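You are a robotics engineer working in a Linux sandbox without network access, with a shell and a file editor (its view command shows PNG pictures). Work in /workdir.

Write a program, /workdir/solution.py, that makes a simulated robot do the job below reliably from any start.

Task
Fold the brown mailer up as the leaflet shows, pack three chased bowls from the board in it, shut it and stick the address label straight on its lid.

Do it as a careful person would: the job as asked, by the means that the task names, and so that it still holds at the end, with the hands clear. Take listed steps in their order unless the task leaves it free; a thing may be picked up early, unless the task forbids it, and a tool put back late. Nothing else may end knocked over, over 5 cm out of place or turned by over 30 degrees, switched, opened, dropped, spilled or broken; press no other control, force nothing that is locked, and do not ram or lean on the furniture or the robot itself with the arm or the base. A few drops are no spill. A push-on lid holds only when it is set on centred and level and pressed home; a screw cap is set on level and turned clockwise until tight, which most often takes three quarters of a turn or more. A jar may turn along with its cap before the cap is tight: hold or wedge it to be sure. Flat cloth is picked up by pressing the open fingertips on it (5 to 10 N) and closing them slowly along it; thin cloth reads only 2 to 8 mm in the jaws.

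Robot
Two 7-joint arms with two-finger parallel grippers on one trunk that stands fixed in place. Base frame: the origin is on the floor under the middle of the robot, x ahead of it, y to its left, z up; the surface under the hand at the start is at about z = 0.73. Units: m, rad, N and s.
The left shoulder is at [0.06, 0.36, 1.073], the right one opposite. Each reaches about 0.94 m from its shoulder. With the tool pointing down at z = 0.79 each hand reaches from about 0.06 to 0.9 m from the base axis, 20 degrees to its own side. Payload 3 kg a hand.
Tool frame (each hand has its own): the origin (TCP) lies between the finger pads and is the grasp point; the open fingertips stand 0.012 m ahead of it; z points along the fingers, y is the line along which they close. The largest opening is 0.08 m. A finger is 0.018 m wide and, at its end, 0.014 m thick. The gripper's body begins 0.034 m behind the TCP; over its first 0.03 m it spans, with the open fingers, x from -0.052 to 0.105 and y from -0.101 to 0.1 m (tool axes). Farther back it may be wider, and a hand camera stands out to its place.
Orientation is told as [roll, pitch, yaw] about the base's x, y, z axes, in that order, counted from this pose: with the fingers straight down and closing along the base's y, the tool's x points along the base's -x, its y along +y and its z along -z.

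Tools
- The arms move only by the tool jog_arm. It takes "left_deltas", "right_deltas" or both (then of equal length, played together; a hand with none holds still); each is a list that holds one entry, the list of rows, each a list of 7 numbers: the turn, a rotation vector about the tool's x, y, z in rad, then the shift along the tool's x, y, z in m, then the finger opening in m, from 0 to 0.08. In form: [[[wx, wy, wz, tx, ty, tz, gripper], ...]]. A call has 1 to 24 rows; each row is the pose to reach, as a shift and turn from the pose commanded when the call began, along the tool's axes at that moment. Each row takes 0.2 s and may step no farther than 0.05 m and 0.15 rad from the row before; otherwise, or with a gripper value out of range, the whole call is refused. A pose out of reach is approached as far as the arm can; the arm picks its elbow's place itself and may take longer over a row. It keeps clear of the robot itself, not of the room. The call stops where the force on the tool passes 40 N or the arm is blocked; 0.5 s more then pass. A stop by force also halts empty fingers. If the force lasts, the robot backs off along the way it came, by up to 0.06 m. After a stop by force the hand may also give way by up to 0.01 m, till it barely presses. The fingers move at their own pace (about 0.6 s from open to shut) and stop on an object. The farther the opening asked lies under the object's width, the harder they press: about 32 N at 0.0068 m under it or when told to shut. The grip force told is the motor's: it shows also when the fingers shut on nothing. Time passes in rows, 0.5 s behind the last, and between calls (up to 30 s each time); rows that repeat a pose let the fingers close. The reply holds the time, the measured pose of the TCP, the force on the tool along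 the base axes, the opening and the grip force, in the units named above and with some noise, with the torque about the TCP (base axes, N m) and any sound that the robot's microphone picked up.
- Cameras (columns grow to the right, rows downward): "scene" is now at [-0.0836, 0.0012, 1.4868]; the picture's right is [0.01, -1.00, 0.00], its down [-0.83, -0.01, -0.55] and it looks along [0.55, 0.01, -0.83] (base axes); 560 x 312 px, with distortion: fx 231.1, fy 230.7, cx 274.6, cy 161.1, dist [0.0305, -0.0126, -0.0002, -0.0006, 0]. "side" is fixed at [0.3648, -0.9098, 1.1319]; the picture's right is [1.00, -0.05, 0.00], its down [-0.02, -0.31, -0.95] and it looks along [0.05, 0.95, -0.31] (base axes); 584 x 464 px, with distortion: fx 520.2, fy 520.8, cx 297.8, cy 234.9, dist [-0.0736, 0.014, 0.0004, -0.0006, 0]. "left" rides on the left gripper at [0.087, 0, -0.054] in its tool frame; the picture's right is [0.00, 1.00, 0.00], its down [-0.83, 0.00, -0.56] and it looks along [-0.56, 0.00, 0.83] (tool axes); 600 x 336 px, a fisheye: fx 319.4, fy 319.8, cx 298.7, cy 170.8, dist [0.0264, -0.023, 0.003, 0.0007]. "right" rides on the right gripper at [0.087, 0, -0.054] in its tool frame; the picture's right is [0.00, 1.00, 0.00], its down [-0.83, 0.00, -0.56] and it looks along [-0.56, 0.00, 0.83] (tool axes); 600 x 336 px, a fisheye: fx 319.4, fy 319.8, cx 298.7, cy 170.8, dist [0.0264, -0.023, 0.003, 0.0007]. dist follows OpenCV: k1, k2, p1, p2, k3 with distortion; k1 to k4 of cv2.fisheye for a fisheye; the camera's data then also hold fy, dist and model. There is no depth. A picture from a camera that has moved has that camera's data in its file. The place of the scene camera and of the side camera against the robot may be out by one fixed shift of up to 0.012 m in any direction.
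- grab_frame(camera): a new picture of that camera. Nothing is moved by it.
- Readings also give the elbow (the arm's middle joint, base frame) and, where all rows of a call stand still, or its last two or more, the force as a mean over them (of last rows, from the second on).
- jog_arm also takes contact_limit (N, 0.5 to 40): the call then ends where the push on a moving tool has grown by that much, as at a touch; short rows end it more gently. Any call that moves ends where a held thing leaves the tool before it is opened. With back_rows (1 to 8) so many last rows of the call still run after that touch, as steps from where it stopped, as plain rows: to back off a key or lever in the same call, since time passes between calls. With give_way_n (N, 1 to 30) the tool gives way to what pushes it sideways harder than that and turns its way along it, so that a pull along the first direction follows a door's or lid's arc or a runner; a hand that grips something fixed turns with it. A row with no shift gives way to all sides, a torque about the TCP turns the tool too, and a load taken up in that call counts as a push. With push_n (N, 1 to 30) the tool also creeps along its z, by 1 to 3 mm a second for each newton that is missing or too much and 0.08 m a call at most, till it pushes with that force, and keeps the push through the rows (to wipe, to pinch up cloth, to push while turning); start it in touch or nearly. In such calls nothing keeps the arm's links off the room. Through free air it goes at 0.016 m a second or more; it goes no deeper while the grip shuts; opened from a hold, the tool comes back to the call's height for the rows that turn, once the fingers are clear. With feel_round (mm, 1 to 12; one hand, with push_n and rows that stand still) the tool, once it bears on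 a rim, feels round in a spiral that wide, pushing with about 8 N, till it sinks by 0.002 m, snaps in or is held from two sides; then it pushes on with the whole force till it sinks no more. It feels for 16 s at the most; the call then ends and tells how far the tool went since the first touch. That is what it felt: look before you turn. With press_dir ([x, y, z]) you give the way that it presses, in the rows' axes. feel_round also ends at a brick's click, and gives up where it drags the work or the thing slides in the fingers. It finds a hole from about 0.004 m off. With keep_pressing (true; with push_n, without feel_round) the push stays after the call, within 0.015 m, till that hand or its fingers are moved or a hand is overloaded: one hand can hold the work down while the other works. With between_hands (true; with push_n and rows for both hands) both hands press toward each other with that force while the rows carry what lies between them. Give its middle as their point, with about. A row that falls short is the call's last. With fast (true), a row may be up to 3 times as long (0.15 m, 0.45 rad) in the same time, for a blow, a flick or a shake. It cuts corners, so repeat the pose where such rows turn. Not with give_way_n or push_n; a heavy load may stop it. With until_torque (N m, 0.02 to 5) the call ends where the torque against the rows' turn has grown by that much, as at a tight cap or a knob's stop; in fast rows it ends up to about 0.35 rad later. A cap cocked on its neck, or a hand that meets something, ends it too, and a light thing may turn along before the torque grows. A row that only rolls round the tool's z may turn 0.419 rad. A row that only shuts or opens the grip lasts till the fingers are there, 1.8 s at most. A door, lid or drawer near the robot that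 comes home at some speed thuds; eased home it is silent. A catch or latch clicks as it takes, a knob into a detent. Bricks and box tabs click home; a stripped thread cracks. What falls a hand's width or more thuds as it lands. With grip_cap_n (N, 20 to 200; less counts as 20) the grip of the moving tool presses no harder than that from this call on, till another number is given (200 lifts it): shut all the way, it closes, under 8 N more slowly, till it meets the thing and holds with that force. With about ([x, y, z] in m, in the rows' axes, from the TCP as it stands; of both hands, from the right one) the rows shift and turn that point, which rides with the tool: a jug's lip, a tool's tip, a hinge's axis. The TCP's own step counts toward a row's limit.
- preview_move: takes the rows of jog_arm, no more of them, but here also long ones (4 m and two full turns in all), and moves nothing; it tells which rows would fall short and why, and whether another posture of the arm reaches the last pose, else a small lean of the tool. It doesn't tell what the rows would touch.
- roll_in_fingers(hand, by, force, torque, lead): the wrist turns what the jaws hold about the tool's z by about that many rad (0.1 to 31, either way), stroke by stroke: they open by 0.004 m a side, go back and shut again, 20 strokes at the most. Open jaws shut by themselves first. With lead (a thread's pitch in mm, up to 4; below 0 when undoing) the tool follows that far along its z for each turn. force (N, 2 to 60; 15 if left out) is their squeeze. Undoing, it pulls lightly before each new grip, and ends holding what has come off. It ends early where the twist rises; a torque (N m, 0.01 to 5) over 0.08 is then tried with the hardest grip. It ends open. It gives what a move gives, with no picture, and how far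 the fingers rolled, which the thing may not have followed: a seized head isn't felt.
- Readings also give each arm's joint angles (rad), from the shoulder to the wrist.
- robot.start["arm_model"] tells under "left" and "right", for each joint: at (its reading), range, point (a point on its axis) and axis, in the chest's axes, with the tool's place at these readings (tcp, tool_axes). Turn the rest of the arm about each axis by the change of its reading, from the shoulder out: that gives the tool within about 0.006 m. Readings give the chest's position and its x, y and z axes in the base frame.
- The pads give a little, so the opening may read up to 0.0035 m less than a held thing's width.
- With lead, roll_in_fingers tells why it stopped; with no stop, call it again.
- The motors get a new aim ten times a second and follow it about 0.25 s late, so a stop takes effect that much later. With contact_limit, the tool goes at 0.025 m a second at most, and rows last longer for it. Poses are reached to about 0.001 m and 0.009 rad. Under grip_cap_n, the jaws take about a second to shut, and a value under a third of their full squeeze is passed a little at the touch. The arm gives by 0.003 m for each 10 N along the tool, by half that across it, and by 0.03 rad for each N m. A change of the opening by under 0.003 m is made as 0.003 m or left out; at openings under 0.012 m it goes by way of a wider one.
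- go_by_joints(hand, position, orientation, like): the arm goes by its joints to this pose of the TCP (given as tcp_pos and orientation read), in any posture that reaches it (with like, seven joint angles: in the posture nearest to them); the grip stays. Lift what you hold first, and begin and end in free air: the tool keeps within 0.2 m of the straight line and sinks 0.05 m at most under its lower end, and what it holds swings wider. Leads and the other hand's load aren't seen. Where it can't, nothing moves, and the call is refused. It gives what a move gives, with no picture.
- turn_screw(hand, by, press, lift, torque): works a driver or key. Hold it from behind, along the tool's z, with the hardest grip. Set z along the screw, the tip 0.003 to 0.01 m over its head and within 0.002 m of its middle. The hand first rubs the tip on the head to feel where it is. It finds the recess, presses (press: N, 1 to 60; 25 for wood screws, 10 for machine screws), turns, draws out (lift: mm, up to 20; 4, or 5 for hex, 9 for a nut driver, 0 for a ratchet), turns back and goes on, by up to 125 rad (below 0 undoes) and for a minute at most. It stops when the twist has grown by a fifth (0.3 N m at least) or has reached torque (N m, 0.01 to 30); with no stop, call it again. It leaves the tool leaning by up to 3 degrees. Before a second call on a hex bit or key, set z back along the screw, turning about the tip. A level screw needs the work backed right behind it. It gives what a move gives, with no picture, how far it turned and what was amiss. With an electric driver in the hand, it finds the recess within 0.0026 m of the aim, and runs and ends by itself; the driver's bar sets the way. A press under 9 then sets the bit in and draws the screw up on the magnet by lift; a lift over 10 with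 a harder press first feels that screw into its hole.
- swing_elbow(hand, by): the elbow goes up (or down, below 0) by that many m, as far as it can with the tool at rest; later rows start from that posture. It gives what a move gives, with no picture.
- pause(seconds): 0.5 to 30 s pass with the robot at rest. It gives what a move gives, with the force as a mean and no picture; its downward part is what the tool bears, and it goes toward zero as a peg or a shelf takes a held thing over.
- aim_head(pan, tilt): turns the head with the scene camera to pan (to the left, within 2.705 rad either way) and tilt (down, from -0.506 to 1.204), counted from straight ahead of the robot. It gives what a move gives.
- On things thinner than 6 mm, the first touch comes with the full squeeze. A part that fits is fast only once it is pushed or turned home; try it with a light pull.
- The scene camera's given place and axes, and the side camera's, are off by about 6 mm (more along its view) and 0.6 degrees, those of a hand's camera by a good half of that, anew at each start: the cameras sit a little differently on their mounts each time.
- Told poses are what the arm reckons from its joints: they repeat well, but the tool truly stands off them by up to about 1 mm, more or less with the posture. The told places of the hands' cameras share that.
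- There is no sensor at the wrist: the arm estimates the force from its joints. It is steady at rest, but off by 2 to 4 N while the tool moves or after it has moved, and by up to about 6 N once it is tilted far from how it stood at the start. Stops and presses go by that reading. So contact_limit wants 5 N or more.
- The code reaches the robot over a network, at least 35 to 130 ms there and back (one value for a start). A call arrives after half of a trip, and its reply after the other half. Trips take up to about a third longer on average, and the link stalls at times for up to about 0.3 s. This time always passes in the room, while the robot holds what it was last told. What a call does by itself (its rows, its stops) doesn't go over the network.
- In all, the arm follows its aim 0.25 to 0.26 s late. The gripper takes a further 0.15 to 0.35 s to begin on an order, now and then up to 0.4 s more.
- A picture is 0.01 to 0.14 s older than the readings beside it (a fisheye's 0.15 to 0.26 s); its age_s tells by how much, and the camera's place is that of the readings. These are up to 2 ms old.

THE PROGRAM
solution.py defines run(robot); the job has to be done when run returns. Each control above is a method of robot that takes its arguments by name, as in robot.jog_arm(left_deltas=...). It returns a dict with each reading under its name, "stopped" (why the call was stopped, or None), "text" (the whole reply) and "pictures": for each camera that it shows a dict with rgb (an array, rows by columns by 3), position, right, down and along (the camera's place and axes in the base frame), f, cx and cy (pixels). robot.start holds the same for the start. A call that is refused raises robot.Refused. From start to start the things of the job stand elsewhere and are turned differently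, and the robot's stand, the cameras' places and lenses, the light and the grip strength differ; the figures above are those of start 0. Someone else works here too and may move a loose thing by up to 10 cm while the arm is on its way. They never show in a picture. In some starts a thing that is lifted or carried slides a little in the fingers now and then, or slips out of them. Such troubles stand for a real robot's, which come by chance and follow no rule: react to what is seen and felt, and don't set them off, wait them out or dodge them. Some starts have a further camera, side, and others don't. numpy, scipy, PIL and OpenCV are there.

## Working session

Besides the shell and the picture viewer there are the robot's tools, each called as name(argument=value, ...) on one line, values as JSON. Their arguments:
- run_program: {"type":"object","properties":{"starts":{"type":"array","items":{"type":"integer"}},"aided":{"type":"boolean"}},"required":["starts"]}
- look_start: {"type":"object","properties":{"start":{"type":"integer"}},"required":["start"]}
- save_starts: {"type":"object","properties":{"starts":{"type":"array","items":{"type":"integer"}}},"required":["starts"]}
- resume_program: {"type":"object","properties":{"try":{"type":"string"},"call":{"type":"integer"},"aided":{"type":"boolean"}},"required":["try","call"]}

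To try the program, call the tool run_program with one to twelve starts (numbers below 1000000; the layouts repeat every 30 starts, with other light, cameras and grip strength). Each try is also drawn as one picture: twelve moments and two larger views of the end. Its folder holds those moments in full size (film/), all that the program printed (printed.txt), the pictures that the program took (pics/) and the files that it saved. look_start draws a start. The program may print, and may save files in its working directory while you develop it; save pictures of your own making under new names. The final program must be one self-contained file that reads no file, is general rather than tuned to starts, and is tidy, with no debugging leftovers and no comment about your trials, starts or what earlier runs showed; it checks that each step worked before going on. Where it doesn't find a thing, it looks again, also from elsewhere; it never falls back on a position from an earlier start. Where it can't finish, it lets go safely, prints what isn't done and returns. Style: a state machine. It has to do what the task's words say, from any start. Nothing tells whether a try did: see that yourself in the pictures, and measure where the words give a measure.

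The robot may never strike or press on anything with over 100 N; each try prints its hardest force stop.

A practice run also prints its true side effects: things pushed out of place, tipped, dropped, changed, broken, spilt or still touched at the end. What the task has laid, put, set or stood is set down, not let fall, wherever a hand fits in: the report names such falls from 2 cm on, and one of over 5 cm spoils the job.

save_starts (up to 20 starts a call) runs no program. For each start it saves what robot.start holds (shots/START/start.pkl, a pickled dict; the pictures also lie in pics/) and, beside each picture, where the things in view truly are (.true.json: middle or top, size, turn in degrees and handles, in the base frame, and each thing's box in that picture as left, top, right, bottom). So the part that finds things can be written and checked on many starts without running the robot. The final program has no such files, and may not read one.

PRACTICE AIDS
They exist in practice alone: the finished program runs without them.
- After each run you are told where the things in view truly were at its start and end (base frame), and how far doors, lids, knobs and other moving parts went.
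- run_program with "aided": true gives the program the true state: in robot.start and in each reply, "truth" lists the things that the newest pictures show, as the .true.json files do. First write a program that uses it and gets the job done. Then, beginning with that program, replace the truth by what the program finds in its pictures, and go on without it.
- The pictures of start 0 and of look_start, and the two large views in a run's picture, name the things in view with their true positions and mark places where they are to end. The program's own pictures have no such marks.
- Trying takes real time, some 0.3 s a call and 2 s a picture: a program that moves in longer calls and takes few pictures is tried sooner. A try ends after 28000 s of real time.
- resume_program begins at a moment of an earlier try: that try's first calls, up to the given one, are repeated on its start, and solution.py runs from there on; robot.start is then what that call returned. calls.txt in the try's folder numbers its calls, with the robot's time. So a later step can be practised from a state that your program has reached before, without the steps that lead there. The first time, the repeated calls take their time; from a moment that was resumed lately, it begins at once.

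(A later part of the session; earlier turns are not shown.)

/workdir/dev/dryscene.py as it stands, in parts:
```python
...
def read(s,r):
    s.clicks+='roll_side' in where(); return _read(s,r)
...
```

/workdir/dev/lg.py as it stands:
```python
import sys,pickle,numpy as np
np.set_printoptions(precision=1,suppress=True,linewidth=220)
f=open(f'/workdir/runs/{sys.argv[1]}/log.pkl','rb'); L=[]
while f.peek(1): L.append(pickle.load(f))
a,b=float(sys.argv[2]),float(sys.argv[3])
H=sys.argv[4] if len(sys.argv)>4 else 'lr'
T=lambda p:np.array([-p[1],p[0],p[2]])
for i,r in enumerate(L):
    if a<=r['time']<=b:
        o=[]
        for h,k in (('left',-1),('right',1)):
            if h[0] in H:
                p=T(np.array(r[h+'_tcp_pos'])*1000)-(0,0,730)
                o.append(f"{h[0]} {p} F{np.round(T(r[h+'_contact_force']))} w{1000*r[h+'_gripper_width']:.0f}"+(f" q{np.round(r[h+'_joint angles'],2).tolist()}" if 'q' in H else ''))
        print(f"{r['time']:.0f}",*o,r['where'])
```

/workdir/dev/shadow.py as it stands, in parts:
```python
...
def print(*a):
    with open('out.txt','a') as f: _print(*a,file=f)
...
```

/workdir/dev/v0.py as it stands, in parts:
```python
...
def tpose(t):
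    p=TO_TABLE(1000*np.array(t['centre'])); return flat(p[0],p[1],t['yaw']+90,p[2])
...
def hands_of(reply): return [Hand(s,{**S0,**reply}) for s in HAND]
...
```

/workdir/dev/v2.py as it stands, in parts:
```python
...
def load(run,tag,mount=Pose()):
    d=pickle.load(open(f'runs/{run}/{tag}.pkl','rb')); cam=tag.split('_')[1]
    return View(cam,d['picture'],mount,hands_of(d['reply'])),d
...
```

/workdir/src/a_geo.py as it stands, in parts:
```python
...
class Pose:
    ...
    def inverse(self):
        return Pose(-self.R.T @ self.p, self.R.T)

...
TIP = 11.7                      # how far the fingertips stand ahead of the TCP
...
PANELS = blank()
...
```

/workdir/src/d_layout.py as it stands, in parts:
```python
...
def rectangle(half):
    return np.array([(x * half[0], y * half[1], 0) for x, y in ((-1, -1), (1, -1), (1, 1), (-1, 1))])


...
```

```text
truly, at the end (base frame, m): brown mailer middle [0.444, -0.041, 0.732], turned -81.0 degrees; chased bowl middle [0.465, 0.289, 0.751], turned -91.0 degrees; brown mailer inside top [0.448, -0.04, 0.733], turned -81.0 degrees; chased bowl middle [0.56, 0.288, 0.751], turned -90.0 degrees; chased bowl middle [0.655, 0.287, 0.751], turned -91.0 degrees; address label middle [0.376, -0.355, 0.805], turned -110.0 degrees; brown mailer right front ear middle [0.379, -0.178, 0.733], turned to 0.1 degrees (shut 90.0, open 0.0); brown mailer left front ear middle [0.342, 0.071, 0.733], turned to 0.0 degrees (shut 90.0, open 0.0); brown mailer left inner wall middle [0.416, 0.147, 0.732], turned to -0.0 degrees (shut 90.0, open 0.0); brown mailer left wall top middle [0.42, 0.118, 0.732], turned to 0.0 degrees (shut 90.0, open 0.0); brown mailer right outer wall middle [0.463, -0.169, 0.732], turned to 0.0 degrees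 (shut 90.0, open 0.0); brown mailer right wall top middle [0.468, -0.199, 0.732], turned to 0.0 degrees (shut 90.0, open 0.0); brown mailer left outer wall middle [0.424, 0.088, 0.732], turned to 0.1 degrees (shut 90.0, open 0.0); brown mailer right inner wall middle [0.472, -0.228, 0.732], turned to 0.0 degrees (shut 90.0, open 0.0); brown mailer front wall middle [0.36, -0.053, 0.734], turned to 4.4 degrees (shut 90.0, open 0.0); label feeder middle [0.417, -0.37, 0.767], turned -110.0 degrees
truly, parts that move: brown mailer front wall turns from 90 (shut) to 0 (open) degrees: 0 at the start, 0 to 11.3 on the way, 4.4 at the end; brown mailer right back ear turns from 90 (shut) to 0 (open) degrees: 0 at the start, 0 to 0.3 on the way, 0.3 at the end; brown mailer left front ear turns from 90 (shut) to 0 (open) degrees: -0 at the start, -0 to -0 on the way, 0 at the end; brown mailer right wall top turns from 90 (shut) to 0 (open) degrees: 0 at the start, 0 to 0 on the way, 0 at the end; brown mailer right outer wall turns from 90 (shut) to 0 (open) degrees: -0 at the start, -0 to 0.5 on the way, 0 at the end; brown mailer right inner wall turns from 90 (shut) to 0 (open) degrees: 0 at the start, 0 to 0 on the way, 0 at the end; brown mailer right lid wing turns from 90 (shut) to 0 (open) degrees: 0 at the start, 0 to 0.2 on the way, -0 at the end; brown mailer right front ear turns from 90 (shut) to 0 (open) degrees: -0 at the start, -0 to 0.1 on the way, 0.1 at the end

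start 9: the program ran to its end; ended at 539 s after 286 calls; force stops 5, the hardest at 48 N; side effects: none; picture: runs/082_start9/film.png
truly, at the start (base frame, m): brown mailer middle [0.589, -0.006, 0.731], turned -111.0 degrees; chased bowl middle [0.603, 0.317, 0.751], turned -102.0 degrees; brown mailer inside top [0.593, -0.007, 0.733], turned -111.0 degrees; chased bowl middle [0.789, 0.279, 0.751], turned -102.0 degrees; chased bowl middle [0.696, 0.298, 0.751], turned -102.0 degrees; address label middle [0.67, -0.384, 0.805], turned -113.0 degrees; brown mailer right outer wall middle [0.543, -0.127, 0.731], turned to -0.0 degrees (shut 90.0, open 0.0); brown mailer right wall top middle [0.532, -0.155, 0.731], turned to 0.0 degrees (shut 90.0, open 0.0); brown mailer right inner wall middle [0.522, -0.182, 0.731], turned to 0.0 degrees (shut 90.0, open 0.0); brown mailer right back ear middle [0.623, -0.153, 0.731], turned to 0.0 degrees (shut 90.0, open 0.0); brown mailer right front ear middle [0.465, -0.093, 0.731], turned to -0.0 degrees (shut 90.0, open 0.0); brown mailer left front ear middle [0.555, 0.142, 0.731], turned to -0.0 degrees (shut 90.0, open 0.0); brown mailer back wall middle [0.669, -0.036, 0.731], turned to -0.0 degrees (shut 90.0, open 0.0); brown mailer front wall middle [0.509, 0.025, 0.731], turned to 0.0 degrees (shut 90.0, open 0.0); brown mailer right lid wing middle [0.709, -0.171, 0.731], turned to 0.0 degrees (shut 90.0, open 0.0); brown mailer left inner wall middle [0.656, 0.171, 0.731], turned to 0.0 degrees (shut 90.0, open 0.0)
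truly, at the end (base frame, m): brown mailer middle [0.523, -0.012, 0.731], turned -89.0 degrees; chased bowl middle [0.603, 0.317, 0.751], turned -102.0 degrees; brown mailer inside top [0.527, -0.011, 0.733], turned -89.0 degrees; chased bowl middle [0.789, 0.279, 0.751], turned -102.0 degrees; chased bowl middle [0.696, 0.298, 0.751], turned -102.0 degrees; address label middle [0.67, -0.384, 0.805], turned -113.0 degrees; brown mailer left inner wall middle [0.522, 0.113, 0.794], turned to 5.0 degrees (shut 90.0, open 0.0); brown mailer right lid wing middle [0.588, -0.122, 0.843], turned to -1.2 degrees (shut 90.0, open 0.0); brown mailer left lid wing middle [0.585, 0.1, 0.844], turned to 0.5 degrees (shut 90.0, open 0.0); brown mailer right front ear middle [0.453, -0.135, 0.756], turned to -26.5 degrees (shut 90.0, open 0.0); brown mailer left wall top middle [0.522, 0.129, 0.77], turned to 77.3 degrees (shut 90.0, open 0.0); brown mailer tuck flap middle [0.589, -0.011, 0.922], turned to 1.0 degrees (shut 90.0, open 0.0); brown mailer left front ear middle [0.488, 0.091, 0.757], turned to 84.3 degrees (shut 90.0, open 0.0); brown mailer left outer wall middle [0.522, 0.112, 0.749], turned to 42.0 degrees (shut 90.0, open 0.0); brown mailer lid middle [0.587, -0.011, 0.842], turned to 1.5 degrees (shut 90.0, open 0.0); brown mailer right wall top middle [0.525, -0.171, 0.732], turned to -0.0 degrees (shut 90.0, open 0.0)
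truly, parts that move: brown mailer right outer wall turns from 90 (shut) to 0 (open) degrees: -0 at the start, -0 to 0.5 on the way, 0.4 at the end; brown mailer right wall top turns from 90 (shut) to 0 (open) degrees: 0 at the start, 0 to 0 on the way, -0 at the end; brown mailer right inner wall turns from 90 (shut) to 0 (open) degrees: 0 at the start, 0 to 0 on the way, 0 at the end; brown mailer right back ear turns from 90 (shut) to 0 (open) degrees: 0 at the start, -32 to 0.4 on the way, -9.6 at the end; brown mailer right front ear turns from 90 (shut) to 0 (open) degrees: -0 at the start, -53.3 to -0 on the way, -26.5 at the end; brown mailer left front ear turns from 90 (shut) to 0 (open) degrees: -0 at the start, -53.3 to 144.8 on the way, 84.3 at the end; brown mailer back wall turns from 90 (shut) to 0 (open) degrees: -0 at the start, -0 to 149.3 on the way, 86.9 at the end; brown mailer front wall turns from 90 (shut) to 0 (open) degrees: 0 at the start, 0 to 154.9 on the way, 88.5 at the end

start 27: the program ran to its end; ended at 530 s after 290 calls; force stops 4, the hardest at 48 N; side effects: none; picture: runs/082_start27/film.png
truly, at the start (base frame, m): brown mailer middle [0.498, -0.054, 0.731], turned -84.0 degrees; chased bowl middle [0.589, 0.278, 0.751], turned -113.0 degrees; brown mailer inside top [0.502, -0.054, 0.733], turned -84.0 degrees; chased bowl middle [0.501, 0.315, 0.751], turned -113.0 degrees; chased bowl middle [0.413, 0.351, 0.751], turned -113.0 degrees; address label middle [0.483, -0.337, 0.805], turned -84.0 degrees; brown mailer right back ear middle [0.596, -0.17, 0.731], turned to 0.0 degrees (shut 90.0, open 0.0); brown mailer back wall middle [0.584, -0.044, 0.731], turned to -0.0 degrees (shut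 90.0, open 0.0); brown mailer right outer wall middle [0.513, -0.183, 0.731], turned to -0.0 degrees (shut 90.0, open 0.0); brown mailer right lid wing middle [0.681, -0.145, 0.731], turned to 0.0 degrees (shut 90.0, open 0.0); brown mailer right wall top middle [0.517, -0.213, 0.731], turned to 0.0 degrees (shut 90.0, open 0.0); brown mailer right inner wall middle [0.52, -0.242, 0.731], turned to 0.0 degrees (shut 90.0, open 0.0); brown mailer lid middle [0.667, -0.035, 0.731], turned to -0.0 degrees (shut 90.0, open 0.0); brown mailer right front ear middle [0.429, -0.189, 0.731], turned to -0.0 degrees (shut 90.0, open 0.0); label feeder middle [0.525, -0.332, 0.767], turned -84.0 degrees; brown mailer front wall middle [0.414, -0.064, 0.731], turned to 0.0 degrees (shut 90.0, open 0.0)
truly, at the end (base frame, m): brown mailer middle [0.496, -0.035, 0.731], turned -90.0 degrees; chased bowl middle [0.589, 0.278, 0.751], turned -113.0 degrees; brown mailer inside top [0.5, -0.035, 0.733], turned -90.0 degrees; chased bowl middle [0.501, 0.315, 0.751], turned -113.0 degrees; chased bowl middle [0.413, 0.351, 0.751], turned -113.0 degrees; address label middle [0.483, -0.337, 0.805], turned -84.0 degrees; brown mailer left inner wall middle [0.497, 0.09, 0.796], turned to 2.1 degrees (shut 90.0, open 0.0); brown mailer right lid wing middle [0.561, -0.146, 0.843], turned to -1.2 degrees (shut 90.0, open 0.0); brown mailer right front ear middle [0.424, -0.157, 0.757], turned to -28.7 degrees (shut 90.0, open 0.0); brown mailer left lid wing middle [0.561, 0.077, 0.843], turned to -0.7 degrees (shut 90.0, open 0.0); brown mailer left wall top middle [0.497, 0.105, 0.771], turned to 76.2 degrees (shut 90.0, open 0.0); brown mailer tuck flap middle [0.564, -0.035,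 0.922], turned to 0.0 degrees (shut 90.0, open 0.0); brown mailer left front ear middle [0.463, 0.068, 0.757], turned to 85.2 degrees (shut 90.0, open 0.0); brown mailer left outer wall middle [0.497, 0.088, 0.75], turned to 43.8 degrees (shut 90.0, open 0.0); brown mailer right wall top middle [0.496, -0.194, 0.732], turned to -0.0 degrees (shut 90.0, open 0.0); brown mailer lid middle [0.561, -0.035, 0.842], turned to 1.5 degrees (shut 90.0, open 0.0)
truly, parts that move: brown mailer right back ear turns from 90 (shut) to 0 (open) degrees: 0 at the start, -29.6 to 0.3 on the way, -8.7 at the end; brown mailer back wall turns from 90 (shut) to 0 (open) degrees: -0 at the start, -0 to 148.6 on the way, 86.4 at the end; brown mailer right outer wall turns from 90 (shut) to 0 (open) degrees: -0 at the start, -0 to 0.7 on the way, 0.7 at the end; brown mailer right lid wing turns from 90 (shut) to 0 (open) degrees: 0 at the start, -5.5 to 0.7 on the way, -1.2 at the end; brown mailer right wall top turns from 90 (shut) to 0 (open) degrees: 0 at the start, 0 to 0 on the way, -0 at the end; brown mailer right inner wall turns from 90 (shut) to 0 (open) degrees: 0 at the start, 0 to 0 on the way, -0 at the end; brown mailer lid turns from 90 (shut) to 0 (open) degrees: -0 at the start, -0 to 9.8 on the way, 1.5 at the end; brown mailer right front ear turns from 90 (shut) to 0 (open) degrees: -0 at the start, -58.7 to -0 on the way, -28.7 at the end

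start 17: the program ran to its end; ended at 85 s after 43 calls; force stops 3, the hardest at 191 N; side effects: none; picture: runs/082_start17/film.png
truly, at the start (base frame, m): brown mailer middle [0.433, -0.021, 0.731], turned -110.0 degrees; chased bowl middle [0.594, 0.413, 0.751], turned -77.0 degrees; brown mailer inside top [0.437, -0.023, 0.733], turned -110.0 degrees; chased bowl middle [0.502, 0.392, 0.751], turned -77.0 degrees; chased bowl middle [0.409, 0.37, 0.751], turned -77.0 degrees; address label middle [0.486, -0.314, 0.805], turned -103.0 degrees; brown mailer right lid wing middle [0.555, -0.185, 0.731], turned to 0.0 degrees (shut 90.0, open 0.0); brown mailer back wall middle [0.514, -0.051, 0.731], turned to -0.0 degrees (shut 90.0, open 0.0); brown mailer lid middle [0.592, -0.081, 0.731], turned to -0.0 degrees (shut 90.0, open 0.0); brown mailer right back ear middle [0.468, -0.169, 0.731], turned to 0.0 degrees (shut 90.0, open 0.0); brown mailer tuck flap middle [0.667, -0.109, 0.731], turned to -0.0 degrees (shut 90.0, open 0.0); brown mailer right outer wall middle [0.388, -0.143, 0.731], turned to -0.0 degrees (shut 90.0, open 0.0); brown mailer right wall top middle [0.377, -0.171, 0.731], turned to 0.0 degrees (shut 90.0, open 0.0); label feeder middle [0.528, -0.324, 0.767], turned -103.0 degrees; brown mailer left lid wing middle [0.633, 0.023, 0.731], turned to 0.0 degrees (shut 90.0, open 0.0); brown mailer right inner wall middle [0.367, -0.199, 0.731], turned to 0.0 degrees (shut 90.0, open 0.0)
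truly, at the end (base frame, m): brown mailer middle [0.433, -0.021, 0.731], turned -110.0 degrees; chased bowl middle [0.594, 0.413, 0.751], turned -77.0 degrees; brown mailer inside top [0.437, -0.023, 0.733], turned -110.0 degrees; chased bowl middle [0.502, 0.392, 0.751], turned -77.0 degrees; chased bowl middle [0.409, 0.37, 0.751], turned -77.0 degrees; address label middle [0.486, -0.313, 0.805], turned -103.0 degrees; brown mailer right inner wall middle [0.367, -0.199, 0.731], turned to 0.0 degrees (shut 90.0, open 0.0); brown mailer right wall top middle [0.377, -0.171, 0.731], turned to 0.0 degrees (shut 90.0, open 0.0); brown mailer right outer wall middle [0.388, -0.143, 0.731], turned to -0.0 degrees (shut 90.0, open 0.0); brown mailer left front ear middle [0.398, 0.126, 0.731], turned to -0.0 degrees (shut 90.0, open 0.0); brown mailer right front ear middle [0.31, -0.11, 0.731], turned to -0.0 degrees (shut 90.0, open 0.0); brown mailer right back ear middle [0.468, -0.169, 0.731], turned to 0.0 degrees (shut 90.0, open 0.0); brown mailer front wall middle [0.353, 0.008, 0.731], turned to 0.0 degrees (shut 90.0, open 0.0); brown mailer left outer wall middle [0.479, 0.1, 0.731], turned to -0.0 degrees (shut 90.0, open 0.0); brown mailer left wall top middle [0.489, 0.128, 0.731], turned to 0.0 degrees (shut 90.0, open 0.0); brown mailer left inner wall middle [0.499, 0.156, 0.731], turned to 0.0 degrees (shut 90.0, open 0.0)
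truly, parts that move: brown mailer right lid wing turns from 90 (shut) to 0 (open) degrees: 0 at the start, 0 to 0 on the way, 0 at the end; brown mailer back wall turns from 90 (shut) to 0 (open) degrees: -0 at the start, -0 to -0 on the way, -0 at the end; brown mailer lid turns from 90 (shut) to 0 (open) degrees: -0 at the start, -0 to -0 on the way, -0 at the end; brown mailer right back ear turns from 90 (shut) to 0 (open) degrees: 0 at the start, 0 to 0 on the way, 0 at the end; brown mailer tuck flap turns from 90 (shut) to 0 (open) degrees: -0 at the start, -0 to -0 on the way, -0 at the end; brown mailer right outer wall turns from 90 (shut) to 0 (open) degrees: -0 at the start, -0 to -0 on the way, -0 at the end; brown mailer right wall top turns from 90 (shut) to 0 (open) degrees: 0 at the start, 0 to 0 on the way, 0 at the end; brown mailer left lid wing turns from 90 (shut) to 0 (open) degrees: 0 at the start, 0 to 0 on the way, 0 at the end

start 20: the program ran to its end; ended at 416 s after 217 calls; force stops 0; side effects: none; picture: runs/082_start20/film.png
truly, at the start (base frame, m): brown mailer middle [0.408, 0.052, 0.731], turned -116.0 degrees; chased bowl middle [0.545, 0.368, 0.751], turned -92.0 degrees; brown mailer inside top [0.412, 0.05, 0.733], turned -116.0 degrees; chased bowl middle [0.45, 0.372, 0.751], turned -92.0 degrees; chased bowl middle [0.355, 0.376, 0.751], turned -92.0 degrees; address label middle [0.451, -0.298, 0.805], turned -70.0 degrees; brown mailer right back ear middle [0.428, -0.098, 0.731], turned to 0.0 degrees (shut 90.0, open 0.0); brown mailer right outer wall middle [0.351, -0.065, 0.731], turned to -0.0 degrees (shut 90.0, open 0.0); brown mailer right wall top middle [0.338, -0.092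, 0.731], turned to 0.0 degrees (shut 90.0, open 0.0); brown mailer back wall middle [0.485, 0.014, 0.731], turned to -0.0 degrees (shut 90.0, open 0.0); brown mailer right inner wall middle [0.325, -0.118, 0.731], turned to 0.0 degrees (shut 90.0, open 0.0); board middle [0.45, 0.372, 0.735], turned -92.0 degrees; brown mailer right front ear middle [0.277, -0.024, 0.731], turned to -0.0 degrees (shut 90.0, open 0.0); brown mailer right lid wing middle [0.513, -0.124, 0.731], turned to 0.0 degrees (shut 90.0, open 0.0); brown mailer front wall middle [0.332, 0.089, 0.731], turned to 0.0 degrees (shut 90.0, open 0.0); brown mailer lid middle [0.56, -0.023, 0.731], turned to -0.0 degrees (shut 90.0, open 0.0)
truly, at the end (base frame, m): brown mailer middle [0.348, 0.017, 0.732], turned -94.0 degrees; chased bowl middle [0.545, 0.368, 0.751], turned -92.0 degrees; brown mailer inside top [0.352, 0.017, 0.733], turned -94.0 degrees; chased bowl middle [0.45, 0.372, 0.751], turned -92.0 degrees; chased bowl middle [0.355, 0.376, 0.751], turned -92.0 degrees; address label middle [0.451, -0.298, 0.805], turned -70.0 degrees; brown mailer right wall top middle [0.335, -0.143, 0.732], turned to 0.0 degrees (shut 90.0, open 0.0); brown mailer left wall top middle [0.36, 0.176, 0.732], turned to 0.0 degrees (shut 90.0, open 0.0); brown mailer right inner wall middle [0.333, -0.172, 0.732], turned to 0.0 degrees (shut 90.0, open 0.0); brown mailer left outer wall middle [0.358, 0.146, 0.732], turned to -0.0 degrees (shut 90.0, open 0.0); brown mailer left inner wall middle [0.363, 0.205, 0.732], turned to 0.0 degrees (shut 90.0, open 0.0); brown mailer right outer wall middle [0.338, -0.113, 0.732], turned to -0.0 degrees (shut 90.0, open 0.0); brown mailer left front ear middle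 [0.274, 0.149, 0.732], turned to 0.0 degrees (shut 90.0, open 0.0); brown mailer right front ear middle [0.254, -0.102, 0.732], turned to 0.0 degrees (shut 90.0, open 0.0); brown mailer right back ear middle [0.422, -0.115, 0.732], turned to 0.0 degrees (shut 90.0, open 0.0); brown mailer left back ear middle [0.442, 0.136, 0.732], turned to 0.0 degrees (shut 90.0, open 0.0)
truly, parts that move: brown mailer right back ear turns from 90 (shut) to 0 (open) degrees: 0 at the start, 0 to 0 on the way, 0 at the end; brown mailer right outer wall turns from 90 (shut) to 0 (open) degrees: -0 at the start, -0 to -0 on the way, -0 at the end; brown mailer right wall top turns from 90 (shut) to 0 (open) degrees: 0 at the start, 0 to 0 on the way, 0 at the end; brown mailer back wall turns from 90 (shut) to 0 (open) degrees: -0 at the start, -0 to -0 on the way, -0 at the end; brown mailer right inner wall turns from 90 (shut) to 0 (open) degrees: 0 at the start, 0 to 0 on the way, 0 at the end; brown mailer right front ear turns from 90 (shut) to 0 (open) degrees: -0 at the start, -0 to -0 on the way, 0 at the end; brown mailer right lid wing turns from 90 (shut) to 0 (open) degrees: 0 at the start, 0 to 0 on the way, 0 at the end; brown mailer front wall turns from 90 (shut) to 0 (open) degrees: 0 at the start, 0 to 0 on the way, 0 at the end
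```

```bash
cd /workdir; for s in 0 20 15 5 17; do echo "=== $s"; dev/o 082_start$s 130 | head -16; done
```

```text
=== 0
find the things, attempt 1
   stock M=[ -4.9 393.2] y37 edge 216 mailer e0,0,0 board e-0,-4,-0  label e1,-0,-1 [0.1 0.2 0.4] [ 2.4 -2.2 -0. ]
   <9 t39> M=-5,393,37 d=0,0,0 e=0,0,0 q1.6
lift the front wall, attempt 1
   <11 t61> M=-7,317,2 d=-7,9,2 e=1,-0,-0 q1.6
   <13 t83> M=-4,317,1 d=-4,9,1 e=0,-0,-0 q1.6
   <15 t104> M=-3,317,0 d=-3,9,0 e=1,-0,0 q1.6
   <17 t125> M=-3,316,0 d=-3,8,0 e=0,0,0 q1.6
   <19 t146> M=-2,317,0 d=-2,9,0 e=1,-0,0 q1.6
   <21 t168> M=-2,316,0 d=-2,9,0 e=0,0,0 q1.6
Trouble: the blank does not slide into place
   <23 t172> M=-2,316,0 d=0,-0,-0 e=0,0,0 q1.6 F=1 LFE=0(0) RFE=0(0)
lift the front wall, attempt 2
   <25 t195> M=-1,316,1 d=-1,9,1 e=1,0,1 q1.6
   <27 t216> M=-1,316,0 d=-1,8,0 e=1,-0,0 q1.6
   <29 t238> M=-2,316,0 d=-2,8,0 e=1,0,0 q1.6
=== 20
find the things, attempt 1
   stock M=[-51.9 407.6] y-26 edge 265 mailer e0,-0,-0 board e0,-3,-0  label e-1,-1,-0 [ 0.6 -2.3 -0.6] [-0.2 -0.4 -6.6]
   <9 t36> M=-52,408,-26 d=0,0,0 e=0,-0,-0 q1.4
lift the front wall, attempt 1
   <11 t55> M=-17,347,-5 d=-17,-5,-5 e=-0,-1,0 q1.5
   <13 t76> M=-17,347,-5 d=-17,-5,-5 e=-0,-1,0 q1.5
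   <15 t96> M=-17,347,-5 d=-17,-5,-5 e=-0,-1,0 q1.5
   <17 t116> M=-17,347,-5 d=-17,-5,-5 e=-0,-1,0 q1.5
   <19 t137> M=-17,347,-5 d=-17,-6,-5 e=-0,-1,0 q1.5
   <21 t157> M=-17,347,-5 d=-17,-5,-5 e=-0,-1,0 q1.5
Trouble: the blank does not slide into place
   <23 t161> M=-17,347,-5 d=0,0,0 e=0,-1,0 q1.5 F=2 LFE=0(0) RFE=0(0)
lift the front wall, attempt 2
   <25 t183> M=-17,347,-5 d=-17,-5,-5 e=-0,-1,0 q1.5
   <27 t203> M=-17,347,-5 d=-17,-5,-5 e=-0,-1,0 q1.5
   <29 t224> M=-17,347,-5 d=-17,-5,-5 e=0,-1,0 q1.5
=== 15
find the things, attempt 1
   stock M=[-33.  549.7] y74 edge 315 mailer e-1,-1,-0 board e1,-1,0  label e1,-3,-0 [ 1.5 -1.4 -7.7] [-0.8  3.2  1. ]
   <9 t37> M=-33,550,74 d=0,0,-0 e=-1,-1,-0 q1.5
lift the front wall, attempt 1
   <11 t62> M=14,391,7 d=27,-12,7 e=1,-1,-1 q1.4
   <13 t84> M=9,390,6 d=22,-13,6 e=0,-1,0 q1.4
   <15 t104> M=11,390,7 d=24,-12,7 e=1,-2,-0 q1.4
   <17 t124> M=11,389,7 d=24,-14,7 e=1,-2,-0 q1.4
   <19 t144> M=12,390,7 d=25,-12,7 e=1,-2,-0 q1.4
   <21 t164> M=11,390,7 d=24,-12,7 e=0,-2,-0 q1.4
Trouble: the blank does not slide into place
   <23 t168> M=11,391,7 d=-0,0,0 e=0,-1,-0 q1.4 F=0(-0) LFE=0(0) RFE=0(0)
lift the front wall, attempt 2
   <25 t190> M=12,390,7 d=25,-13,7 e=0,-2,-0 q1.4
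   <27 t210> M=13,391,7 d=26,-11,7 e=1,-2,-0 q1.4
   <29 t231> M=11,391,7 d=24,-11,7 e=1,-2,-0 q1.4
=== 5
find the things, attempt 1
   stock M=[-51.6 521.9] y-67 edge 314 mailer e-1,-0,-0 board e-1,-2,1  label e-1,3,0 [ 1.2  1.5 -4.1] [-0.3  0.9  5.4]
   <9 t37> M=-52,522,-67 d=-0,0,0 e=-1,-0,-0 q1.6
lift the front wall, attempt 1
   <11 t63> M=-4,390,-7 d=-31,-12,-7 e=-0,0,-0 q1.5
   <13 t85> M=-3,392,-7 d=-30,-10,-7 e=-0,0,0 q1.5
   <15 t107> M=-4,392,-7 d=-30,-10,-7 e=-1,0,0 q1.5
   <17 t128> M=-2,392,-6 d=-28,-10,-6 e=-1,1,1 q1.5
   <19 t150> M=-4,390,-7 d=-30,-12,-7 e=-1,-0,-0 q1.5
   <21 t172> M=-4,391,-7 d=-31,-11,-7 e=-0,0,1 q1.5
Trouble: the blank does not slide into place
   <23 t177> M=-4,391,-7 d=-0,0,0 e=-0,0,1 q1.5 F=0(-0) LFE=0(0) RFE=0(0)
lift the front wall, attempt 2
   <25 t200> M=-3,392,-7 d=-29,-10,-7 e=-1,0,0 q1.5
   <27 t222> M=-4,392,-7 d=-31,-9,-7 e=-1,0,0 q1.5
   <29 t244> M=-6,390,-8 d=-33,-12,-8 e=-0,-0,0 q1.5
=== 17
find the things, attempt 1
   stock M=[ 20.8 433.3] y-20 edge 315 mailer e-0,0,-0 board e-1,-5,0  label e-1,0,-0 [-1.2  1.5 -6.1] [ 1.1 -1.5 -5.2]
   <9 t38> M=21,433,-20 d=-0,0,0 e=-0,0,-0 q1.5
lift the front wall, attempt 1
   !! stopped in row 20 (right hand): the force on the tool passed its limit at 130 N 
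Trouble: stopped in row 20 (right hand): the force on the tool passed its limit at 130 N 
Trouble: what was held has slipped out of the fingers
   <11 t52> M=21,433,-20 d=0,-0,-0 e=-0,0,-0 q1.5 F=0(0) LFE=2(-0) RFE=0(-0)
lift the front wall, attempt 2
   !! stopped in row 20 (right hand): the force on the tool passed its limit at 136 N 
Trouble: stopped in row 20 (right hand): the force on the tool passed its limit at 136 N 
Trouble: what was held has slipped out of the fingers
   <13 t69> M=21,433,-20 d=-0,-0,0 e=-0,0,-0 q1.5 F=0(0) LFE=2(-0) RFE=0(-0)
lift the front wall, attempt 3
   !! stopped in row 20 (right hand): the force on the tool passed its limit at 191 N 
Trouble: stopped in row 20 (right hand): the force on the tool passed its limit at 191 N 
```

```bash
cd /workdir && python3 dev/lg.py 082_start17 38 48 r | cut -c1-120; cat > dev/c3.py <<'E'
exec(open('/workdir/dev/v0.py').read())
import glob
im=np.full((700,800,3),255,np.uint8); P=lambda p:np.int32((np.abs(p[...,0])-90)*8),
def px(p): return np.int32(np.stack([(np.abs(p[...,0])-90)*8,(175-p[...,1])*8],-1))
for n in ('right back ear','right wing'): cv2.polylines(im,[px(PANELS[n][3])],True,(0,0,0),1)
for s in (0,20,15,5):
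    run=f'082_start{s}'; f=open(f'runs/{run}/log.pkl','rb'); L=[]
    while f.peek(1): L.append(pickle.load(f))
    D=[pickle.load(open(p,'rb')) for p in sorted(glob.glob(f'runs/{run}/p*.pkl'))[:14]]
    ends=[a for a,b in zip(L,L[1:]) if a['where'].startswith('slide:8') and not b['where'].startswith('slide:8')][:2]
    for r in ends:
        d=next(d for d in D if d['reply']['time']>r['time']); B=tpose(next(t for t in d['truth'] if t['name']=='brown mailer')); B.p[2]=0
        for h in hands_of(r):
            T=B.inverse()@h.pose; print(s,h.name,T((0,0,TIP)),h.width)
            cv2.polylines(im,[px(T(rectangle((9,14))+(0,0,TIP)))],True,{0:(255,0,0),20:(0,160,0),15:(0,0,255),5:(200,0,200)}[s],1)
cv2.imwrite('v/s.png',im[::1])
E
python3 dev/c3.py
```

```text
44 r [202.9 505.   29.6] F[-0.  1. -0.] w10 slide:5<bring_to_edge:9
0 left [-127.   121.9    1. ] 0.0
0 right [150.4 113.7   1.1] 0.0
0 left [-131.8  121.2    0.8] 0.0
0 right [144.5 116.3   1.4] 0.0
20 left [-132.4  120.8    0.7] 0.0
20 right [143.6 145.2   1.1] 0.0
20 left [-132.7  121.4    0.7] 0.0
20 right [143.  145.5   0.9] 0.0
15 left [-143.4  159.9    0.9] 0.0
15 right [131.3 122.1   0.2] 0.0
15 left [-144.9  155.2    0.9] 0.0
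15 right [131.1 125.9   0.6] 0.0
5 left [-124.5  123.9    2.4] 0.0
5 right [151.1 158.9   0.8] 0.0
5 left [-125.4  123.     1.1] 0.0
5 right [149.8 157.    1. ] 0.0
```

View /workdir/v/s.png

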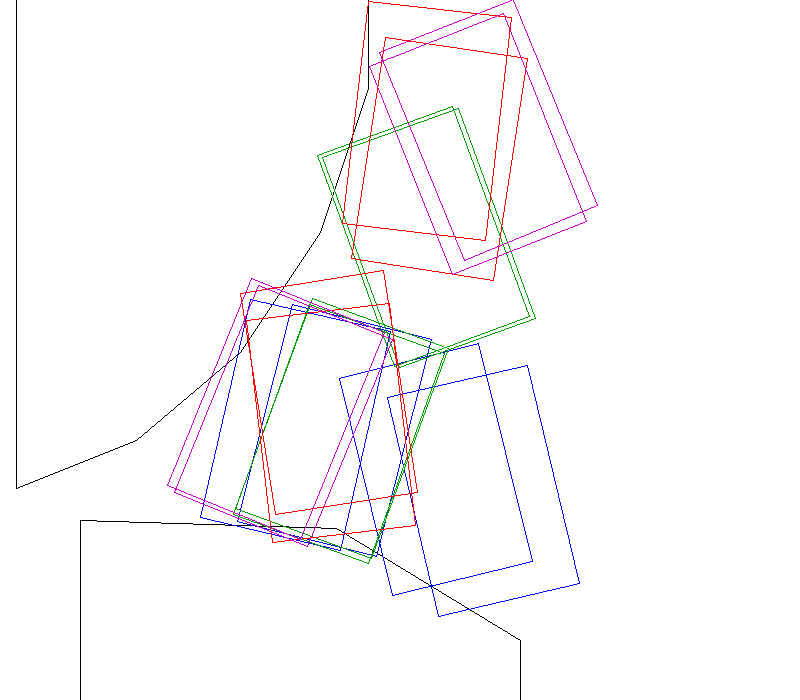

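```bash
cd /workdir && for s in 7 9 27; do echo "=== $s"; dev/o 082_start$s 150 | sed -n '/lift the front wall, attempt 1/,/roll the left side in, attempt 2/p' | grep -v "attempt 1"; done; echo == 14; dev/o 082_start14 150 | sed -n '/raise the left/,/fold the right ears/p;/stick the label on, attempt 1/,$p'
```

```text
=== 7
   <11 t62> M=-7,460,2 d=-7,8,2 e=-0,1,-0 q1.4
Trouble: the front wall is not in the fingers
   <13 t126> M=4,467,4 d=11,7,2 e=-0,2,-0 q1.3 F=45(45) LFE=2(1) RFE=0(0)
lift the front wall, attempt 2
   !! stopped in row 9 (right hand): the force on the tool passed its limit at 41 N 
   !! stopped in row 8 (right hand): the force on the tool passed its limit at 42 N 
Trouble: the front wall is not in the fingers
   <15 t187> M=-0,488,5 d=-2,21,2 e=0,2,0 q1.3 F=37(39) LFE=2(1) RFE=0(0)
lift the front wall, attempt 3
   <16 t227> M=13,493,5 d=13,4,-0 e=-0,1,-1 q1.4 F=89(88) LFE=2(1) RFE=0(0)
   <17 t232> M=-0,499,-0 d=-0,-1,-0 e=-0,1,-0 q1.4
   <19 t268> M=-0,504,-0 d=-0,5,-0 e=-0,2,-0 q1.4 F=92(92) LFE=-28(-27) RFE=-28(-27)
   <21 t312> M=3,501,-0 d=3,1,-0 e=-0,1,-0 q1.3 F=89(89) B=22
   <23 t350> M=2,502,1 d=-1,1,1 e=-0,1,-0 q1.2 B=45
   <25 t394> M=2,500,-0 d=0,-3,-1 e=-0,2,-0 q1.2 F=89 B=85
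   <26 t409> M=-0,502,-1 d=-0,2,-1 e=-0,1,-1 q1.1 RBE=0(-12)
   <27 t449> M=0,503,-1 d=1,1,-0 e=0,1,0 q1.4 F=90(89) B=81(80) LFE=81(82) LBE=77 RBE=0(-12)
   <28 t477> M=1,502,-0 d=0,-1,1 e=-0,1,-0 q1.2 F=90(89) B=78(78) LO=45 RBE=0(-8)
   <29 t483> M=1,502,-0 d=0,-0,0 e=-0,1,-0 q1.2 B=78(78) RBE=0(-8)
   <30 t495> M=1,500,0 d=0,-1,0 e=-0,0,0 q1.0 LBE=77(86) RBE=0(-8)
   !! stopped in row 2 (left hand): the held thing left the tool; the commanded pose is now the measured one t=514 roll_side:26<fold_side:10
Trouble: what was held has slipped out of the fingers
   <32 t528> M=1,495,0 d=-0,-5,-0 e=-0,1,0 q1.0 F=89 B=85 LBE=77(84) LO=51(51) LT=10(56) LI=10(26)
roll the left side in, attempt 2
=== 9
   <11 t62> M=3,558,-1 d=3,7,-1 e=-1,-1,-0 q1.4
   <12 t96> M=17,560,-1 d=14,2,0 e=-1,-0,0 q1.4 F=89(88) LFE=-1(0) RFE=0(0)
   <13 t101> M=17,538,-0 d=1,-1,-0 e=-1,-1,-0 q1.2
   <15 t138> M=16,542,-1 d=-1,4,-0 e=-2,0,0 q1.3 F=92(92) LFE=-27(-27) RFE=-28(-27)
   <17 t185> M=11,510,1 d=1,1,1 e=-1,0,0 q1.3 F=89(88) B=22
   <19 t224> M=9,516,5 d=-3,5,4 e=-1,-0,0 q1.3 B=50
   <21 t268> M=9,514,4 d=1,-2,-1 e=-2,-0,0 q1.2 F=89(88) B=86
   <22 t284> M=0,529,0 d=0,0,0 e=-1,0,0 q1.0 RBE=0(-13)
   <23 t325> M=0,530,0 d=0,0,0 e=-1,1,0 q1.1 F=89(89) B=81(80) LFE=81(82) LBE=77 RBE=0(-13)
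   <24 t355> M=0,529,0 d=0,-0,0 e=-1,0,0 q1.0 F=89(89) B=79(78) LO=46 RBE=0(-10)
   <25 t361> M=0,529,0 d=0,0,-0 e=-2,-1,0 q1.0 B=79(78) RBE=0(-10)
   <26 t373> M=2,528,0 d=2,-1,0 e=-1,0,0 q0.8 LBE=77(86) RBE=0(-10)
   !! stopped in row 1 (left hand): the held thing left the tool; the commanded pose is now the measured one t=399 roll_side:28<fold_side:10
Trouble: what was held has slipped out of the fingers
   <28 t412> M=2,528,1 d=0,-1,0 e=-2,-0,1 q1.0 F=88 B=91 LFE=81(90) LO=89(90) LT=77(70) LI=77(109)
roll the left side in, attempt 2
=== 27
   <11 t61> M=-2,397,0 d=-2,-5,0 e=-1,-1,0 q1.5
   <12 t98> M=12,398,-0 d=14,1,-0 e=-1,0,-0 q1.4 F=90(89) LFE=0(0) RFE=0(0)
   <13 t104> M=36,480,0 d=-0,0,0 e=-1,-0,0 q1.4
   <15 t141> M=36,482,-1 d=1,2,-1 e=-1,-0,0 q1.4 F=93(92) LFE=-29(-29) RFE=-29(-29)
   <17 t186> M=37,480,-0 d=1,0,-0 e=-1,0,-0 q1.4 F=89(89) B=21
   <19 t225> M=37,481,1 d=-0,1,1 e=-0,-0,-0 q1.3 B=45
   <21 t267> M=38,478,-0 d=1,-3,-1 e=-0,-0,-0 q1.1 F=90 B=86
   <22 t285> M=33,499,-0 d=-1,-1,-0 e=-1,-1,-0 q1.1 RBE=0(-12)
   <23 t325> M=32,500,-0 d=-0,1,0 e=-1,0,-0 q1.2 F=90(89) B=80(80) LFE=82(82) LBE=77 RBE=0(-12)
   <24 t355> M=32,499,0 d=0,-1,0 e=-2,-1,0 q1.0 F=91(89) B=78(78) LO=45 RBE=0(-9)
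   <25 t361> M=32,500,0 d=-0,0,-0 e=-2,-0,0 q1.0 B=78(78) RBE=0(-9)
   <26 t373> M=27,499,1 d=-5,-1,0 e=-7,-0,1 q0.8 LBE=77(85) RBE=0(-9)
   !! stopped in row 1 (left hand): the held thing left the tool; the commanded pose is now the measured one t=399 roll_side:28<fold_side:10
Trouble: what was held has slipped out of the fingers
   <28 t413> M=30,497,0 d=3,-2,-0 e=-0,-0,0 q1.2 F=90 B=91 LFE=82(90) LO=88(90) LT=89(70) LI=89(107)
roll the left side in, attempt 2
== 14
raise the left side, attempt 1
   <26 t400> M=1,501,-0 d=1,1,-0 e=1,0,-0 q1.0 F=86(88) B=79(79) LO=45 RBE=0(-11)
roll the left side in, attempt 1
   <27 t406> M=0,502,0 d=-0,0,0 e=1,1,0 q1.0 B=79(79) RBE=0(-11)
   <28 t417> M=-1,500,0 d=-1,-2,0 e=0,1,0 q0.8 LBE=76(86) RBE=0(-11)
   !! heard: click, click t=454 roll_side:37<fold_side:10
   <30 t474> M=-1,501,-0 d=-0,1,-0 e=-0,1,-0 q1.1 F=90 B=92 LO=90(90) LT=90(92)
fold the right ears in, attempt 1
stick the label on, attempt 1
   <60> label 1,2,0 e=[-0.5 -0.4  0. ] y-0 t0
Trouble: what was held has slipped out of the fingers
Trouble: it found no way there; nothing moved
stick the label on, attempt 2
   <62> label None None
Trouble: it found no way there; nothing moved
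Trouble: it found no way there; nothing moved
stick the label on, attempt 3
   <64> label None None
Trouble: it found no way there; nothing moved
Trouble: it found no way there; nothing moved
Not done: stick the label on
```

```bash
cd /workdir && python3 dev/lg.py 082_start14 905 935 rq | cut -c1-170; echo; dev/o 082_start21 150 | tail -n +4 | cut -c1-150; python3 dev/lg.py 082_start7 100 124 lr | cut -c1-150
```

```text
906 r [  0.1 471.7  84.2] F[ 0. -1.  4.] w41 q[0.83, 0.45, -0.03, 2.44, 0.34, -0.16, -1.14] shut:20<succeeds:2
908 r [  0.2 470.3  70.3] F[-1.  0.  5.] w44 q[0.48, 0.47, 0.23, 2.31, 0.37, 0.22, -1.23] shut:21<succeeds:2
910 r [  0.  470.9  66.5] F[-1. -3. 11.] w43 q[0.49, 0.48, 0.23, 2.31, 0.37, 0.21, -1.23] bear_down:1<shut:22
913 r [  0.  471.1  66.4] F[-1. -3. 11.] w43 q[0.49, 0.48, 0.23, 2.31, 0.37, 0.21, -1.23] shut:23<succeeds:2
914 r [  0.  470.6  69.2] F[-1. -0.  1.] w44 q[0.48, 0.47, 0.24, 2.31, 0.37, 0.23, -1.23] shut:24<succeeds:2
917 r [ -0.7 470.4 139.7] F[-1. -1.  0.] w44 q[0.48, 0.29, 0.22, 2.34, 0.34, 0.38, -1.16] shut:26<succeeds:2
919 r [161.7 402.4 246.1] F[-1. -0.  0.] w44 q[0.52, -0.32, 0.01, 2.68, 0.0, 0.78, -0.29] rest:2<look:3
923 r [161.4 402.5 246.1] F[-0.  1. -0.] w44 q[0.52, -0.32, 0.01, 2.68, 0.0, 0.78, -0.3] rest:2<look:3
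924 r [161.4 402.5 246.1] F[-0.  1. -0.] w44 q[0.52, -0.32, 0.01, 2.68, 0.0, 0.78, -0.3] look:4<succeeds:2
927 r [268.5 387.6 216.5] F[-0.  1.  1.] w44 q[0.27, -0.43, 0.0, 2.88, 0.0, 0.7, -0.25] take_label:2<stick_label:3
928 r [267.7 388.3 216.6] F[-1.  1.  1.] w44 q[0.27, -0.43, 0.01, 2.87, -0.0, 0.7, -0.25] take_label:3<stick_label:3
931 r [270.7 332.7 202.6] F[ 0.  1. -2.] w44 q[0.0, -0.43, 0.62, 2.85, -0.31, 1.01, 0.18] take_label:9<stick_label:3
932 r [271.9 304.1 195.8] F[ 1.  0. -2.] w44 q[-0.13, -0.32, 0.93, 2.8, -0.42, 1.22, 0.37] take_label:9<stick_label:3
934 r [272.9 290.6 191.3] F[ 2.  0. -2.] w44 q[-0.22, -0.21, 1.09, 2.76, -0.49, 1.36, 0.49] take_label:9<stick_label:3

lift the front wall, attempt 1
   <11 t59> M=-76,609,0 d=-8,7,0 e=2,0,-1 q1.5
Trouble: the front wall is not in the fingers
   <13 t114> M=-78,628,6 d=-2,19,6 e=2,1,-0 q1.4 F=34(34) LFE=2(1) RFE=1(0)
lift the front wall, attempt 2
   <14 t146> M=-66,632,5 d=13,2,-1 e=2,0,-1 q1.5 F=89(89) LFE=2(1) RFE=1(0)
crease the front wall, attempt 1
   <15 t152> M=-81,590,-0 d=-0,-0,-0 e=1,1,-0 q1.3
   <17 t187> M=-80,592,-1 d=1,2,-1 e=1,1,-1 q1.4 F=92(92) LFE=-29(-28) RFE=-29(-28)
start the back crease, attempt 1
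   <19 t232> M=-77,560,-1 d=3,0,-1 e=1,1,-1 q1.4 F=89(89) B=22
lift the back wall, attempt 1
   <21 t270> M=-77,561,0 d=-0,1,1 e=2,1,-1 q1.4 B=46
crease the back wall, attempt 1
   !! stopped (left hand): the force on the tool passed its limit at 184 N 
Trouble: stopped (left hand): the force on the tool passed its limit at 184 N 
   <23 t291> M=-77,499,-21 d=-1,-62,-21 e=1,1,-0 q1.4 F=90(89) B=44
crease the back wall, attempt 2
   !! right hand out of reach, approached as far as the arm can: row 17 (row 17: the arm would meet the other arm; short by 0.01 m and 0 t=308 push_ba
Trouble: out of reach, approached as far as the arm can: row 17 (row 17: the arm would meet the other arm; short by 0.01 m and 0.035 rad)
   <25 t323> M=-77,497,-22 d=1,-2,-1 e=2,1,-1 q1.2 F=90(89) B=54
crease the back wall, attempt 3
   !! right hand out of reach, approached as far as the arm can: row 15 (row 15: the arm would meet the other arm; short by 0.012 m and  t=339 push_ba
   !! the left forearm leant on something, up to 19 N t=339 push_back_over:9
Trouble: out of reach, approached as far as the arm can: row 15 (row 15: the arm would meet the other arm; short by 0.012 m and 0.035 rad)
   !! the left forearm leant on something, up to 17 N t=343 succeeds:2<withdraw:10
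   <27 t354> M=-78,496,-22 d=-0,-1,-0 e=2,1,0 q1.2 F=90(89) B=56
Not done: crease the back wall; fold the left ears in; raise the left side; roll the left side in; fold the right ears in; raise the right side; roll 
104 l [-61.5 483.   19. ] F[  4. -11.  17.] w78 r [ 35.2 393.5  27.2] F[ 1.  3. 31.] w12 succeeds:2<withdraw:10
106 l [-61.5 483.   19. ] F[  4. -11.  17.] w78 r [ 35.6 391.5  25.6] F[-6. 20. 24.] w13 succeeds:2<withdraw:10
108 l [-61.5 485.   18.8] F[ 5. -5. 15.] w79 r [ 35.5 392.3  25.2] F[ 1. -1.  0.] w33 lift:3<succeeds:2
112 l [-61.7 485.4  18.8] F[ 4. -4. 15.] w79 r [ 47.6 382.  235.8] F[-2.  0. -1.] w33 lift:6<succeeds:2
115 l [-79.4 487.4 235.3] F[ 1. -1.  2.] w80 r [ 47.8 382.3 235.3] F[-2. -0.  1.] w33 lift:6<succeeds:2
119 l [-79.3 487.3 235. ] F[ 1. -2.  2.] w80 r [ 60.7 379.5 236.9] F[-1.  1. -0.] w33 rest:2<look:3
120 l [-79.3 487.4 235. ] F[ 1. -2.  2.] w80 r [ 74.5 375.2 237.6] F[-2. -2.  2.] w33 rest:2<look:3
121 l [-79.2 487.3 235.1] F[ 1. -2.  2.] w80 r [100.2 366.9 241. ] F[ 1. -1.  0.] w33 rest:2<look:3
122 l [-79.2 487.2 235.1] F[ 1. -2.  2.] w80 r [152.9 349.7 246.5] F[-1. -1.  1.] w33 rest:2<look:3
```

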